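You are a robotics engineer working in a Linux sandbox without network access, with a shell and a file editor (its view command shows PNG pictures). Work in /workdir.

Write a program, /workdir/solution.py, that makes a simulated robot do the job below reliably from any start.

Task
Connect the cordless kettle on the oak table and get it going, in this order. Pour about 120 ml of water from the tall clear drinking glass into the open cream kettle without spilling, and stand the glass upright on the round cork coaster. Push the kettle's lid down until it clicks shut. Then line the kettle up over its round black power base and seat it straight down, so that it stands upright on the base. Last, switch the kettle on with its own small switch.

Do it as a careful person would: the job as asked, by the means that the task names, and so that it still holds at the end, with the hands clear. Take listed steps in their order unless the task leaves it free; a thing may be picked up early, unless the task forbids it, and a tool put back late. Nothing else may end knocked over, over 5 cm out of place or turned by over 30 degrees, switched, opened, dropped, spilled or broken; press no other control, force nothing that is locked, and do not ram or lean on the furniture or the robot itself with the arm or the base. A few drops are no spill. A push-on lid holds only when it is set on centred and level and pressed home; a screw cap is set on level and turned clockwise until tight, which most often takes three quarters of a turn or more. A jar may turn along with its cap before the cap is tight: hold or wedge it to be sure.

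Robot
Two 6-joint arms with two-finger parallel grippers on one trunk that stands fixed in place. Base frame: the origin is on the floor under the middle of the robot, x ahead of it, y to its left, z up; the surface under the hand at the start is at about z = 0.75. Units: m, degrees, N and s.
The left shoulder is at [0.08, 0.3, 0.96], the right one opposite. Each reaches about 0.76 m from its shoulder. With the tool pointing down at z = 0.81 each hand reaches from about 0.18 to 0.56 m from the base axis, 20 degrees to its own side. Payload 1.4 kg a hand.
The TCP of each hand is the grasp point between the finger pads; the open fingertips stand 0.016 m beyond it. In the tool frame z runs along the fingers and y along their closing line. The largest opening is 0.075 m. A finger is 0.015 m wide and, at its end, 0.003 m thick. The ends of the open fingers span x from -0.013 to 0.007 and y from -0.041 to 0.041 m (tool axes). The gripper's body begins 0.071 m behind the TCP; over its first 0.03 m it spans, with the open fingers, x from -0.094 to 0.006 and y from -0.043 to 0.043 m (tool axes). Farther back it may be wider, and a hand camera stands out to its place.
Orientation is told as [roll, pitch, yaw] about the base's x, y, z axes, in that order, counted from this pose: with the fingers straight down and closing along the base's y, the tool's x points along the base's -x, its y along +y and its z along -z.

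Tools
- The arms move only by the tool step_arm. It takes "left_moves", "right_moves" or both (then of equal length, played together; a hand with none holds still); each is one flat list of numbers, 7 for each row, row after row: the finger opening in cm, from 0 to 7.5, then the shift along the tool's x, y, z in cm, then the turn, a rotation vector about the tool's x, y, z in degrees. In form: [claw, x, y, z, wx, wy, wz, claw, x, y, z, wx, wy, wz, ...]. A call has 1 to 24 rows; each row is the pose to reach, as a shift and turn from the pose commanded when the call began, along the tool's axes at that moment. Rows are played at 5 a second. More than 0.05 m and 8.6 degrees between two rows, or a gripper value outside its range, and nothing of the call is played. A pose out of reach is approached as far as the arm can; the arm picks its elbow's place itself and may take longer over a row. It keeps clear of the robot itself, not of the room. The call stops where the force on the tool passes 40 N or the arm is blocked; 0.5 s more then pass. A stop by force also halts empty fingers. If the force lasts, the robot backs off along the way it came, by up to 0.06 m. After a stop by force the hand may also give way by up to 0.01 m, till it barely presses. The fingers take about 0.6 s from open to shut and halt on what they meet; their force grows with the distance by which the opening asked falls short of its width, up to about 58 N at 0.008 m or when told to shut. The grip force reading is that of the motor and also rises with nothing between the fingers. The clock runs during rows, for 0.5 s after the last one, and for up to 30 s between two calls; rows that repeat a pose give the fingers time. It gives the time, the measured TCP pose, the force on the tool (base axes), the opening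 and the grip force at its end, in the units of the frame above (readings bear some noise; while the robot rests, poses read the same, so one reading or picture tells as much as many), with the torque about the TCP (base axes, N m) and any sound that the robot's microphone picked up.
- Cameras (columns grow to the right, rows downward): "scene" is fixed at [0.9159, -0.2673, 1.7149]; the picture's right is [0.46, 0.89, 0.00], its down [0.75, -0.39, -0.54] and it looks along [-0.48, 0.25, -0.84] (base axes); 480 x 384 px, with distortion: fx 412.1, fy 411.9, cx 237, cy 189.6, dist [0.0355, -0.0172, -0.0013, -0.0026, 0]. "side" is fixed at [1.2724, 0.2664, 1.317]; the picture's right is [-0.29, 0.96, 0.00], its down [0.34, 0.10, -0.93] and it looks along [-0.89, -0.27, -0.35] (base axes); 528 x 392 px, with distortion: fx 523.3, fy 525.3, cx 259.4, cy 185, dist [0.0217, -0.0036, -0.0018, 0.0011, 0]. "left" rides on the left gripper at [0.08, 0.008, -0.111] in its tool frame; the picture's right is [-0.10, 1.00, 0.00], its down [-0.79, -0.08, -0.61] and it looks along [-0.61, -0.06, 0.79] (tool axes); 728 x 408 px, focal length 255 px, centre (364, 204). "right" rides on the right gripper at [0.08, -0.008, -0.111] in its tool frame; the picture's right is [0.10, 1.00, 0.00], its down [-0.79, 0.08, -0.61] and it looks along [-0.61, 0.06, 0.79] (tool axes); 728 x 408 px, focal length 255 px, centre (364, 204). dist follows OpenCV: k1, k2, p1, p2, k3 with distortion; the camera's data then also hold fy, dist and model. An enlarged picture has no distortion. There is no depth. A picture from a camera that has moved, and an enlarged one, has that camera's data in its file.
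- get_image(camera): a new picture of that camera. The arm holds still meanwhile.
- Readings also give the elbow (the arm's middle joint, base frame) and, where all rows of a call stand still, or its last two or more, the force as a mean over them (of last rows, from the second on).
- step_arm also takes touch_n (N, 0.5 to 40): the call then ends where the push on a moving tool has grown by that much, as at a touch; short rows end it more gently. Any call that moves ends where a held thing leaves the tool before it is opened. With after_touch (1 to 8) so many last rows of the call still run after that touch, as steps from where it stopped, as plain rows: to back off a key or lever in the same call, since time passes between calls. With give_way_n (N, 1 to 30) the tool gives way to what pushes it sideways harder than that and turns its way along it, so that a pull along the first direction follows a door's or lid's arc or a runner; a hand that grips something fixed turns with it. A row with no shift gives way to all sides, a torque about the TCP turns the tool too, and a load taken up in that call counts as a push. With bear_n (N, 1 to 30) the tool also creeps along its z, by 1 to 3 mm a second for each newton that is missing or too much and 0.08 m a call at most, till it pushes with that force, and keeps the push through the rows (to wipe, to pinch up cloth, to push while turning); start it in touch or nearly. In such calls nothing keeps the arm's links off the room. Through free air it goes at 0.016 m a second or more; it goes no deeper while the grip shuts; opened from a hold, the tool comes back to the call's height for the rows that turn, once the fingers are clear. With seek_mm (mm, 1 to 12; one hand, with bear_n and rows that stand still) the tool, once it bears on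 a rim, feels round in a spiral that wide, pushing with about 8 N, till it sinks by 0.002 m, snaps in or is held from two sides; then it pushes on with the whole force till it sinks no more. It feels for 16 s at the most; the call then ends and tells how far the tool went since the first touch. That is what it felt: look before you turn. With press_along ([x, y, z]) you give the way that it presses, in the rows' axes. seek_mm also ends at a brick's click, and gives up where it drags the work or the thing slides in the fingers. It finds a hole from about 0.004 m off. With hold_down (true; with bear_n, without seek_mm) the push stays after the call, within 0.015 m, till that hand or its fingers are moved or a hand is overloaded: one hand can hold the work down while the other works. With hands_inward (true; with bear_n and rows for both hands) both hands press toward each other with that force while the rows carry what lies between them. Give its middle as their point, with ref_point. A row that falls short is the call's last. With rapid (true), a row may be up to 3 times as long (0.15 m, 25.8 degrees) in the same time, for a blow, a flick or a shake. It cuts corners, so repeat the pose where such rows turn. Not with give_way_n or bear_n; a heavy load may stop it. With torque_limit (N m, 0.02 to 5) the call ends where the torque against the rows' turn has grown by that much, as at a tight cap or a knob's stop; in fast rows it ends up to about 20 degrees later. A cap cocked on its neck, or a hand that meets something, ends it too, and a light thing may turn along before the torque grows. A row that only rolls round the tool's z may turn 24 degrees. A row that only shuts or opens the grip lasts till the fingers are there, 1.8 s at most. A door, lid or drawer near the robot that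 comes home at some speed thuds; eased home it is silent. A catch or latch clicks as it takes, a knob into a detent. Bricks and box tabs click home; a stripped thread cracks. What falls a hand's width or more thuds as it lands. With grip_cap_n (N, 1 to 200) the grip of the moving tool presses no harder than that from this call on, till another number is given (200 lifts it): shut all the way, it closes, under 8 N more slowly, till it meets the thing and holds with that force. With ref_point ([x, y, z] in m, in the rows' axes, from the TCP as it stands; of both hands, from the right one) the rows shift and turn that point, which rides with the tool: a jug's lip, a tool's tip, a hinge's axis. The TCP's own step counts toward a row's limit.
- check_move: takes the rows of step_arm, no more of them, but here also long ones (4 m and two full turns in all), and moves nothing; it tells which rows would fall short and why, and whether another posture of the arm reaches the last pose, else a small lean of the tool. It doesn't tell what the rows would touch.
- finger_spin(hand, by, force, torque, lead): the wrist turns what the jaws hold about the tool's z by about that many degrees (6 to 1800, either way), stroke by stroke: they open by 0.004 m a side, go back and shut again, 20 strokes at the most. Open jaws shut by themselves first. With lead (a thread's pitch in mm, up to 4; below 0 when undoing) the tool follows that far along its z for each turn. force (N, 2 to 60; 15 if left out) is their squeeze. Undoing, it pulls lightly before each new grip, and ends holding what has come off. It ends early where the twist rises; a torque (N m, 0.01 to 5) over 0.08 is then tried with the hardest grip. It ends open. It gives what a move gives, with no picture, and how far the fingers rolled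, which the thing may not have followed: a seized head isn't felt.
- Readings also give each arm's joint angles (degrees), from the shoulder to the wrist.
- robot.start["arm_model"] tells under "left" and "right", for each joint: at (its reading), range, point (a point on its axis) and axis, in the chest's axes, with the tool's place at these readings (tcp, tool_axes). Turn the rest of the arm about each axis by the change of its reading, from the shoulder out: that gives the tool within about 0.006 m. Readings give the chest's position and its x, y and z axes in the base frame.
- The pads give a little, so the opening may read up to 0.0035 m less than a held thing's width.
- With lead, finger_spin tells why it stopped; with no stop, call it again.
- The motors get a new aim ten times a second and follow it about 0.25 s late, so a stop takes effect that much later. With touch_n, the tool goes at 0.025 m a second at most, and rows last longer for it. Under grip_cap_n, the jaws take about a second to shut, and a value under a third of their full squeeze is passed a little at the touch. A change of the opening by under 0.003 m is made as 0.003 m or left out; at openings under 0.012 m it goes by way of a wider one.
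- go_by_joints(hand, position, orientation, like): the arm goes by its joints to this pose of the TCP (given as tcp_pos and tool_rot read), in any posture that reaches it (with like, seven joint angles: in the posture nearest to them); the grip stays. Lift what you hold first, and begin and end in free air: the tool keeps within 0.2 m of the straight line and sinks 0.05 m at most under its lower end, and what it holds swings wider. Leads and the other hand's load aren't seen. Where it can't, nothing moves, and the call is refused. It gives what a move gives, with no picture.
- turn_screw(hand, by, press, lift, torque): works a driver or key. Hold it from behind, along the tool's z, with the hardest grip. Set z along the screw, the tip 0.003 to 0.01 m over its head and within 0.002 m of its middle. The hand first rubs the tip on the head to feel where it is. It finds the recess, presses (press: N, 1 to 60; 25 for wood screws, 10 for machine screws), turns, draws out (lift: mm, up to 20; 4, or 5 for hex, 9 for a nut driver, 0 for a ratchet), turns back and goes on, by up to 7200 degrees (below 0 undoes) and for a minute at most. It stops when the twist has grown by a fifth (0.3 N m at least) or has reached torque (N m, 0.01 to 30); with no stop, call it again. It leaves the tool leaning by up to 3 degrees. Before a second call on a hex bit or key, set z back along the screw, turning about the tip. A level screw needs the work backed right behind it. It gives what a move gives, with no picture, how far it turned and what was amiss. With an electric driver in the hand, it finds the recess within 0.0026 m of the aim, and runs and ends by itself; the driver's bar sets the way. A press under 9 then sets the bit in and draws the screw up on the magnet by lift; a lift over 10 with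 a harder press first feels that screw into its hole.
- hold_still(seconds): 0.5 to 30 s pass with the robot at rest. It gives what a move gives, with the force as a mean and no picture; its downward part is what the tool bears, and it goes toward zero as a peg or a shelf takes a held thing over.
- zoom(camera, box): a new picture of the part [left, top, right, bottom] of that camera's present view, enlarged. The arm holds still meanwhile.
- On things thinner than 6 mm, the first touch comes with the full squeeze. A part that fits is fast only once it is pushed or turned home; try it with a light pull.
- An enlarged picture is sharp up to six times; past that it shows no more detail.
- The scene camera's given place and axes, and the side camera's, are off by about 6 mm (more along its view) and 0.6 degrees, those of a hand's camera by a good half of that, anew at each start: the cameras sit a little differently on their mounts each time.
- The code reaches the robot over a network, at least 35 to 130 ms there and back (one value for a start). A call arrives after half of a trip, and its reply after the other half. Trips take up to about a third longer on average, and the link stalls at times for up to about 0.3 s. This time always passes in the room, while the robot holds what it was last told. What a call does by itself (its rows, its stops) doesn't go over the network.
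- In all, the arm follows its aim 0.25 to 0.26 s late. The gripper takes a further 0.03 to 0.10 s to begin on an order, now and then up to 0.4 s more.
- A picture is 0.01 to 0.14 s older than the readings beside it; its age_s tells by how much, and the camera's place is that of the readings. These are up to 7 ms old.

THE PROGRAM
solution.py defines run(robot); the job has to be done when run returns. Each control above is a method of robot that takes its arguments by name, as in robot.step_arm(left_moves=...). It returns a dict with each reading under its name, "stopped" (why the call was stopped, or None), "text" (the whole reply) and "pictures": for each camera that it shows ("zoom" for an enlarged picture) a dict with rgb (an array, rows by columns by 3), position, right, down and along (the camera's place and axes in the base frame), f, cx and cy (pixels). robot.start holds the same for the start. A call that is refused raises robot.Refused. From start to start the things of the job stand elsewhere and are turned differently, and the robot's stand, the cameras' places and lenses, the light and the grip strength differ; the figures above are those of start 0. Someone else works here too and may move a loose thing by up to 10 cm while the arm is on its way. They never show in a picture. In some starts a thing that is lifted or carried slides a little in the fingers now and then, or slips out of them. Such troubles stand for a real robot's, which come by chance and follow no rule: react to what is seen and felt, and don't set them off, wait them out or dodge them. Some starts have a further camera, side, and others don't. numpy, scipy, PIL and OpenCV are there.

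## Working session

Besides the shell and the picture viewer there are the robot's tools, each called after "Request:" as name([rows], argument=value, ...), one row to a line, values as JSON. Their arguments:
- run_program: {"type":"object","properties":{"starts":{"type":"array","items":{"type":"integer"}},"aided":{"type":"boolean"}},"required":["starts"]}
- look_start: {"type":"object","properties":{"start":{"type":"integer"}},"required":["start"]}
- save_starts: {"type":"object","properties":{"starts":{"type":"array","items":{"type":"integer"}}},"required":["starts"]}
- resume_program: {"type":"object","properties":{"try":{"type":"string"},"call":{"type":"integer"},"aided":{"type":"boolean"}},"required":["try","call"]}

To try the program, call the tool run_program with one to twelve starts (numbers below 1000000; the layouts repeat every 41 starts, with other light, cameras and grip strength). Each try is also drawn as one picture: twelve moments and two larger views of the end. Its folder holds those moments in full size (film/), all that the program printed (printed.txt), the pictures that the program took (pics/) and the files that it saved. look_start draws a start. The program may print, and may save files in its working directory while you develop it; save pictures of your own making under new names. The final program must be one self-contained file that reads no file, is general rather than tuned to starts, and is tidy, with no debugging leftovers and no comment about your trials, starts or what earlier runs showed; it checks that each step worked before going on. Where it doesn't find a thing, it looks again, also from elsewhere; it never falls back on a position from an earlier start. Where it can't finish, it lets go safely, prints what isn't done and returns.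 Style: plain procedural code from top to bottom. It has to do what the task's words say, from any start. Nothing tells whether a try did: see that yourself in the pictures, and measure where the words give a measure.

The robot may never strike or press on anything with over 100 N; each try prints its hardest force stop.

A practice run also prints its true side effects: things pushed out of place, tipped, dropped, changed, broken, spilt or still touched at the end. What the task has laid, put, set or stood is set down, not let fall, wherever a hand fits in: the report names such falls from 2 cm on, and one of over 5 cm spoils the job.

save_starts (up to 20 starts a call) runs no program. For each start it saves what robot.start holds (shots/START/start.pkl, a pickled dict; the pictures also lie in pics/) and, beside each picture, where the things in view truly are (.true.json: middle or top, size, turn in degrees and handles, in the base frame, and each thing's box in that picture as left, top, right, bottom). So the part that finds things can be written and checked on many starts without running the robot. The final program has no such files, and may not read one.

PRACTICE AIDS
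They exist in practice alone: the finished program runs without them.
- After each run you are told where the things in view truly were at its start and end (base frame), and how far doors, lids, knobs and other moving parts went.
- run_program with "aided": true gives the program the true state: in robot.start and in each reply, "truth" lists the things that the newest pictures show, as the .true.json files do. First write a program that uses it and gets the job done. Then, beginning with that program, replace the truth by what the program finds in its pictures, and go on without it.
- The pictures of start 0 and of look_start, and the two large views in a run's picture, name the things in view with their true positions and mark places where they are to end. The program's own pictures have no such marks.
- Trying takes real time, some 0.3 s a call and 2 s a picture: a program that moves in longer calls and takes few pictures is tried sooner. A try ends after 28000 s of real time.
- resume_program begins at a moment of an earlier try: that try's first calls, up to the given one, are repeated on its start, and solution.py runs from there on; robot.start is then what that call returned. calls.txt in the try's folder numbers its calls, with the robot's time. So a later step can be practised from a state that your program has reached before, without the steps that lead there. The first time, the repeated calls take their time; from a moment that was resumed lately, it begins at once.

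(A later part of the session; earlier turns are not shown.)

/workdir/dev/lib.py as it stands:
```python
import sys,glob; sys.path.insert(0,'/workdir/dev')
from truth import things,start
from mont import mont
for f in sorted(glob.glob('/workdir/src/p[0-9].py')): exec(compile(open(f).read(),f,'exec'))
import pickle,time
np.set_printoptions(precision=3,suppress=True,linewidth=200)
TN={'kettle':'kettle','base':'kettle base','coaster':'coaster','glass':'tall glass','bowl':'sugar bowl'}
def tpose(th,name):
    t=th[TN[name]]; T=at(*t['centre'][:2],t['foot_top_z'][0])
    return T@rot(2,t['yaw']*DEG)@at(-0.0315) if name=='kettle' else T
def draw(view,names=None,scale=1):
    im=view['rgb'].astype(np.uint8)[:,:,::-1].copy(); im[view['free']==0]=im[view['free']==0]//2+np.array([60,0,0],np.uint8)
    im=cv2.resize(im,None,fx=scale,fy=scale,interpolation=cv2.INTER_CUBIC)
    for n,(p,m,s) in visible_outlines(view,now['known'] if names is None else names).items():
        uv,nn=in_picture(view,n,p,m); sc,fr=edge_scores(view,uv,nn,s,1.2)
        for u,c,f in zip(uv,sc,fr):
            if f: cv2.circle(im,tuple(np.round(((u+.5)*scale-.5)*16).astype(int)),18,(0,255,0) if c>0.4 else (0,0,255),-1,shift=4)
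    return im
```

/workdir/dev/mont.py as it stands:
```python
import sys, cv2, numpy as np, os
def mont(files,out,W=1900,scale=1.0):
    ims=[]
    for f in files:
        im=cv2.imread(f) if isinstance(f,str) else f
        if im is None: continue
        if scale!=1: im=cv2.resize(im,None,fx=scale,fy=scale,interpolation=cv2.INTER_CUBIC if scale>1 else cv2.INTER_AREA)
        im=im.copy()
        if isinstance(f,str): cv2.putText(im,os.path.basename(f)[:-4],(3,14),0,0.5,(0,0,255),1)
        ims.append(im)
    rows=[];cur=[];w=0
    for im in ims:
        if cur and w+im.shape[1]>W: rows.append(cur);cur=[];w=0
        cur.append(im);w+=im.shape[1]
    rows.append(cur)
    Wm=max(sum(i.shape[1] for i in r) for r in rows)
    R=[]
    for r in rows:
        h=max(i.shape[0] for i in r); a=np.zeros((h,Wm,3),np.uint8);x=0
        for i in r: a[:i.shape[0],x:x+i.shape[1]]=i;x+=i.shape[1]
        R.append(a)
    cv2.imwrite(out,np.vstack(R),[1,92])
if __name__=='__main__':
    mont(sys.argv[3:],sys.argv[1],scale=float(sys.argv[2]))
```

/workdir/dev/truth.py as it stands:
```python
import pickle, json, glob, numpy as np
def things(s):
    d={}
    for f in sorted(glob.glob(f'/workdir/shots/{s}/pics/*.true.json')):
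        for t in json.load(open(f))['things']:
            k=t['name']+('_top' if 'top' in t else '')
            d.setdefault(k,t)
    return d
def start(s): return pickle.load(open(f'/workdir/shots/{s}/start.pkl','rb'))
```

View /workdir/v/a.jpg

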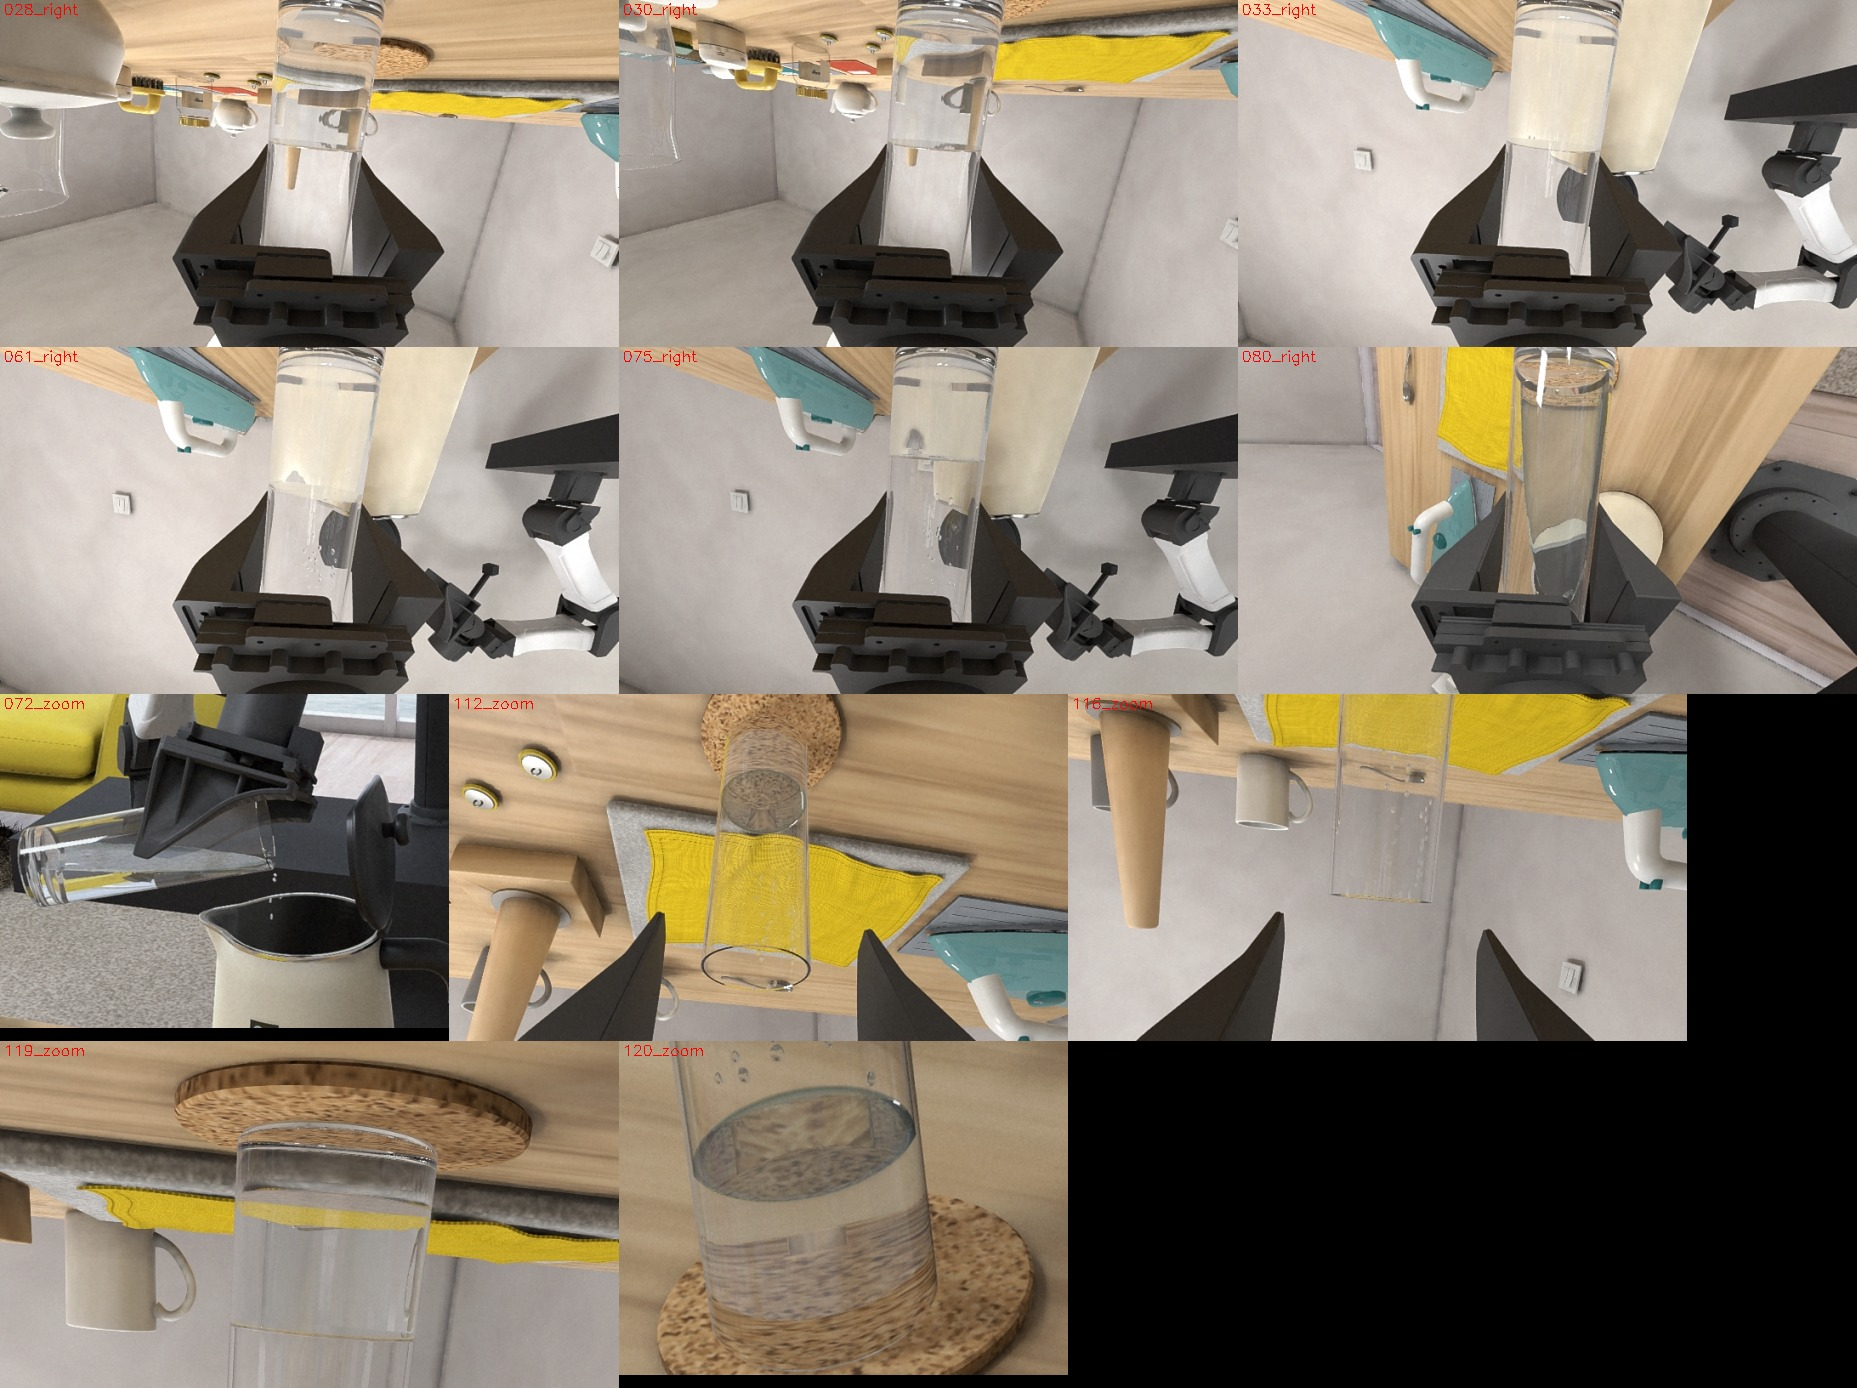

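```bash
cd /workdir; cat > dev/tb.py <<'E'
from lib import *
import collections
P=collections.defaultdict(list)
for s in range(40):
    st=start(s); th=things(s)
    print(s,np.array(st['left_tcp_pos']),np.array(st['left_tool_rot']).round(0),np.array(st['right_tcp_pos']),np.array(st['right_tool_rot']).round(0),np.array(st['pictures']['scene']['position']).round(2),'%.0f'%st['pictures']['scene']['f'],st['pictures']['scene']['rgb'].shape[:2],np.array(st['pictures']['side']['position']).round(2) if 'side' in st['pictures'] else '')
    for k,t in th.items():
        if 'centre' in t and 'size' in t: P[k].append(t['centre']+t['size']+[t['foot_top_z'][1]])
for k,v in P.items():
    v=np.array(v)
    if v[:,0].min()<0.85 and v[:,1].max()>-0.75: print('%-22s n%2d x %.2f..%.2f y %.2f..%.2f size %s top %.2f'%(k,len(v),v[:,0].min(),v[:,0].max(),v[:,1].min(),v[:,1].max(),v[:,3:6].max(0),v[:,6].max()))
E
cd dev; python3 tb.py
```

```text
0 [0.398 0.303 0.885] [ 0. -0. -0.] [ 0.399 -0.301  0.884] [ 0. -0.  0.] [ 0.92 -0.27  1.71] 412 (384, 480) [1.27 0.27 1.32]
1 [0.399 0.301 0.887] [-0. -0.  0.] [ 0.399 -0.303  0.885] [-0. -0. -0.] [0.81 0.15 1.76] 492 (384, 480) [-0.08 -0.02  2.22]
2 [0.397 0.3   0.886] [ 0. -0. -0.] [ 0.398 -0.299  0.886] [-0. -0.  1.] [0.94 0.26 1.63] 518 (384, 480) [ 1.52 -0.11  1.44]
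3 [0.398 0.303 0.886] [ 0. -0.  0.] [ 0.397 -0.301  0.885] [ 0. -0.  0.] [ 0.96 -0.23  1.7 ] 405 (384, 480) [ 1.28 -0.81  1.35]
4 [0.397 0.3   0.885] [ 0. -0. -0.] [ 0.398 -0.3    0.884] [-0. -0.  0.] [ 0.26 -0.5   1.74] 500 (384, 480) [ 1.   -0.69  1.33]
5 [0.398 0.3   0.885] [-0. -0. -0.] [ 0.306 -0.302  0.884] [-0. -0. -0.] [ 0.47 -0.55  1.7 ] 512 (384, 480) [ 1.01 -0.69  1.14]
6 [0.397 0.302 0.887] [ 1.  0. -0.] [ 0.398 -0.301  0.884] [ 0. -0.  0.] [1.19 0.35 1.99] 518 (384, 480) [1.28 0.25 1.36]
7 [0.397 0.3   0.887] [ 0. -0. -0.] [ 0.399 -0.303  0.886] [-0. -1.  0.] [ 0.83 -0.23  1.66] 416 (384, 480) [ 0.83 -1.01  1.4 ]
8 [0.396 0.3   0.885] [ 0.  0. -0.] [ 0.398 -0.3    0.884] [ 0. -0.  0.] [ 1.08 -0.1   1.64] 447 (384, 480) [1.98 0.29 1.54]
9 [0.393 0.3   0.892] [-0.  1. -0.] [ 0.397 -0.301  0.885] [ 0.  0. -0.] [ 1.13 -0.94  2.23] 518 (384, 480) [ 1.31 -1.92  1.61]
10 [0.397 0.299 0.885] [ 0.  0. -1.] [ 0.307 -0.3    0.885] [-0. -0.  0.] [ 1.17 -0.13  1.53] 423 (384, 480) [1.62 0.24 1.36]
11 [0.398 0.301 0.885] [ 0. -0. -0.] [ 0.304 -0.3    0.884] [-0.  0.  0.] [ 1.28 -0.37  1.89] 518 (384, 480) [1.29 0.15 1.28]
12 [0.397 0.3   0.886] [ 0.  0. -0.] [ 0.291 -0.569  0.888] [-1. -0.  0.] [ 0.46 -0.78  1.7 ] 450 (384, 480) [ 1.29 -0.19  1.29]
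13 [0.4   0.299 0.887] [ 0. -1. -0.] [ 0.399 -0.3    0.886] [-0. -0.  0.] [1.03 0.2  1.7 ] 502 (384, 480) [1.68 0.   1.39]
14 [0.398 0.299 0.885] [ 0. -0. -1.] [ 0.394 -0.299  0.885] [0. 1. 0.] [ 0.88 -0.57  1.52] 366 (384, 480) [ 1.28 -1.29  1.52]
15 [0.398 0.299 0.886] [ 0. -0. -1.] [ 0.255 -0.476  0.883] [ 0.  0. -0.] [1.02 0.11 1.69] 484 (384, 480) [ 0.32 -0.39  1.87]
16 [0.396 0.3   0.886] [ 0.  0. -1.] [ 0.398 -0.299  0.884] [ 0. -0.  0.] [ 0.92 -0.01  1.63] 440 (384, 480) [ 1.3  -1.22  1.34]
17 [0.398 0.301 0.885] [-0. -0.  0.] [ 0.497 -0.301  0.874] [ 0. -0.  0.] [0.94 0.08 1.69] 518 (384, 480) [1.2  0.3  1.14]
18 [0.398 0.299 0.885] [ 0. -0. -0.] [ 0.395 -0.298  0.885] [0. 0. 0.] [ 1.13 -0.67  1.86] 518 (384, 480) [ 1.14 -0.6   1.22]
19 [0.397 0.299 0.887] [ 0.  0. -1.] [ 0.399 -0.302  0.885] [-0. -0.  0.] [ 0.6  -0.91  2.34] 518 (384, 480) [ 1.16 -0.23  1.29]
20 [0.398 0.298 0.887] [-0. -0. -1.] [ 0.288 -0.571  0.887] [-0. -0. -0.] [ 0.13 -0.65  1.72] 518 (384, 480) [ 1.33 -0.32  1.38]
21 [0.397 0.303 0.886] [ 0. -0. -0.] [ 0.307 -0.298  0.885] [ 0. -0.  1.] [ 0.74 -0.56  1.67] 365 (384, 480) [1.26 0.15 1.29]
22 [0.397 0.297 0.885] [-0.  0. -1.] [ 0.497 -0.299  0.873] [-0. -0.  0.] [ 1.33 -1.04  1.92] 518 (384, 480) [1.23 0.16 1.18]
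23 [0.399 0.3   0.885] [ 0. -0. -0.] [ 0.399 -0.298  0.884] [ 0. -0.  0.] [ 0.9  -0.38  1.59] 376 (384, 480) [ 1.5  -0.37  1.26]
24 [0.399 0.301 0.886] [-0. -0.  0.] [ 0.397 -0.3    0.886] [-0. -0.  0.] [ 1.37 -0.43  1.61] 518 (384, 480) [1.55 0.28 1.39]
25 [0.398 0.298 0.884] [-0. -0. -0.] [ 0.397 -0.301  0.884] [0. 0. 0.] [ 0.72 -0.48  1.68] 376 (384, 480) [ 1.04 -1.46  1.35]
26 [0.4   0.303 0.885] [ 0. -0.  0.] [ 0.307 -0.3    0.884] [ 0. -0.  0.] [ 0.95 -0.38  1.66] 372 (384, 480) [ 1.29 -0.03  1.26]
27 [0.398 0.3   0.885] [-0. -0. -0.] [ 0.395 -0.3    0.884] [0. 0. 0.] [0.82 0.3  1.74] 459 (384, 480) [ 1.12 -0.51  1.22]
28 [0.397 0.298 0.893] [-0.  0. -1.] [ 0.498 -0.299  0.879] [-0. -0.  0.] [1.13 0.17 1.47] 468 (384, 480) [1.89 0.3  1.57]
29 [0.395 0.3   0.885] [-0.  1. -0.] [ 0.394 -0.302  0.884] [-0.  1.  0.] [0.93 0.13 1.72] 509 (384, 480) [1.19 0.35 1.21]
30 [0.399 0.301 0.886] [-0. -0.  0.] [ 0.396 -0.301  0.885] [0. 0. 0.] [ 0.77 -0.52  1.67] 375 (384, 480) [ 1.54 -1.78  1.41]
31 [0.399 0.302 0.886] [ 0. -0. -0.] [ 0.3   -0.561  0.886] [-0. -0. -0.] [ 0.65 -0.8   1.66] 518 (384, 480) [ 1.4  -0.28  1.32]
32 [0.396 0.3   0.887] [ 0.  0. -1.] [ 0.256 -0.597  0.892] [-1. -0. -0.] [-0.17 -0.99  2.34] 518 (384, 480) [ 0.95 -1.29  1.22]
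33 [0.397 0.301 0.885] [-0.  0.  0.] [ 0.396 -0.3    0.884] [0. 0. 0.] [ 0.76 -0.64  1.45] 368 (384, 480) [ 1.4  -1.12  1.55]
34 [0.397 0.302 0.885] [ 0.  0. -0.] [ 0.398 -0.297  0.884] [ 1. -0.  0.] [ 0.9  -0.32  1.58] 380 (384, 480) [ 1.25 -0.74  1.3 ]
35 [0.398 0.297 0.887] [-0. -0. -1.] [ 0.398 -0.3    0.885] [-0. -0.  1.] [1.1  0.18 1.56] 518 (384, 480) [1.64 0.11 1.19]
36 [0.398 0.301 0.885] [-0. -0.  0.] [ 0.397 -0.297  0.884] [0. 0. 1.] [0.95 0.38 1.73] 443 (384, 480) [ 1.   -0.65  1.27]
37 [0.399 0.301 0.886] [-0. -0.  0.] [ 0.307 -0.299  0.884] [ 0. -0.  0.] [1.   0.13 1.75] 518 (384, 480) [ 0.92 -1.57  1.52]
38 [0.398 0.299 0.885] [-0. -0. -0.] [ 0.397 -0.302  0.884] [-0.  0.  0.] [ 1.22 -0.5   2.32] 518 (384, 480) [ 1.9  -0.38  1.5 ]
39 [0.398 0.3   0.885] [ 0. -0. -1.] [ 0.398 -0.296  0.884] [ 0. -0.  1.] [0.96 0.42 1.52] 448 (384, 480) [ 1.41 -0.38  1.47]
tall glass             n40 x 0.30..0.57 y -0.31..-0.08 size [0.06  0.06  0.176] top 0.93
kettle                 n40 x 0.43..0.60 y -0.11..0.10 size [0.219 0.156 0.196] top 0.95
coaster                n40 x 0.48..0.71 y -0.35..-0.14 size [0.1   0.1   0.006] top 0.76
sugar bowl lid         n40 x 0.33..0.53 y -0.41..-0.31 size [0.078 0.078 0.036] top 0.84
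sugar bowl             n40 x 0.33..0.53 y -0.41..-0.31 size [0.089 0.089 0.065] top 0.81
kettle base            n40 x 0.37..0.60 y 0.21..0.41 size [0.179 0.179 0.023] top 0.77
kettle plug            n38 x 0.32..0.52 y 0.46..0.56 size [0.036 0.04  0.043] top 0.91
water jug              n37 x 0.35..0.55 y -0.65..-0.55 size [0.175 0.119 0.21 ] top 0.96
upholstery button      n36 x 0.57..0.78 y -0.55..-0.34 size [0.028 0.028 0.017] top 0.77
iron plug              n40 x 0.57..0.77 y 0.46..0.56 size [0.036 0.04  0.043] top 0.91
lid                    n 4 x 0.66..0.71 y -0.60..-0.55 size [0.058 0.057 0.015] top 0.85
```

```bash
cd /workdir; Q=runs/012_start0/pics; python3 dev/mont.py v/a.jpg 0.85 $Q/132_left.png $Q/134_left.png $Q/135_zoom.png $Q/141_left.png $Q/155_left.png $Q/156_zoom.png $Q/177_left.png $Q/136_zoom.png $(ls runs/013_start0/pics/*left.png | tail -2); cat dev/e10.py; grep -n "stopp\|block" runs/0*/printed.txt | head -8
```

```text
def run(robot):
  R=np.radians
  robot.start=dict(robot.start); begin(robot)
  robot.start['pictures']={c:call('get_image',camera=c)['pictures'][c] for c in ('scene','side')}; kfull()
  try:
    h='left'; S['claw'][h]=0; resync(h,shifted(read_pose(robot.start,h),[0,0,0.01])); b=[0.439,0.367]
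    T=at(0.439,0.371,0.771)@rot(2,R(-137.8))@rot(1,R(3.6))@rot(2,R(-60))@at(0.1165,0,0.026)@tool4(180,45)@at(z=-0.016)
    path(h,[at(z=0.025)@T]); settle(h,at(z=0.025)@T); call('zoom',camera=h,box=[280,20,460,160])
    for z in (0.005,0,-0.002,-0.004,-0.006,-0.008):
        path(h,[at(z=z)@T],step=0.005); print(z,extra(S['reply']),S['reply']['left_force'],end=''); tr('kettle switch')
        if S['truth']['kettle switch']['now']>13: break
    path(h,[at(z=0.025)@T]); print(extra(S['reply'])); tr('kettle switch','kettle'); call('zoom',camera=h,box=[280,20,460,160])
    for i in range(3): call('hold_still',seconds=10); print(extra(S['reply'])); call('get_image',camera='scene'); tr('kettle switch','kettle')
    call('zoom',camera=h,box=[280,20,460,160]); zoom_at('side',[b[0],b[1],0.88],0.3)
  finally: finish()
runs/003_start0/printed.txt:4:{'stopped': None, '2.74 times; it has an f, cx and cy of its own': ''} ['zoom']
runs/003_start0/printed.txt:7:{'stopped': None, '5.49 times; it has an f, cx and cy of its own': ''} ['zoom']
runs/003_start0/printed.txt:10:{'stopped': None, '1.79 times; it has an f, cx and cy of its own': ''} ['zoom']
runs/003_start0/printed.txt:13:{'stopped': None, '3.29 times; it has an f, cx and cy of its own': ''} ['zoom']
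runs/003_start0/printed.txt:16:{'stopped': None, '4.10 times; it has an f, cx and cy of its own': ''} ['zoom']
runs/003_start0/printed.txt:19:{'stopped': None, '2.04 times; it has an f, cx and cy of its own': ''} ['zoom']
runs/003_start0/printed.txt:44:{'stopped': None, 'time': 1.9, 'left hand out of reach, approached as far as the arm can': 'row 4 (row 4: joint 4 at its end (1 is at the shoulder); short by 0.034 m and 0.0 degrees)', 'right hand out of reach, approached as far as the arm can': 'row 4 (row 4: joint 4 at its end (1 is at the shoulder); short by 0.034 m and 0.0 degrees)', "left joints allow a turn about the tool's z of": [120.0, -120.0], "right joints allow a turn about the tool's z of": [120.0, -120.0], 'chest position': [-0.0003, -0.0001, 0.9599], 'chest axes': [[1.0, 0.0, 0.0], [0.0, 1.0, 0.0], [0.0, 0.0, 1.0]]} []
runs/003_start0/printed.txt:67:{'stopped': None, 'time': 3.5, 'chest position': [-0.0003, -0.0001, 0.9599], 'chest axes': [[1.0, 0.0, 0.0], [0.0, 1.0, 0.0], [0.0, 0.0, 1.0]]} []ls: cannot access 'runs/013_start0/pics/*left.png': No such file or directory
```

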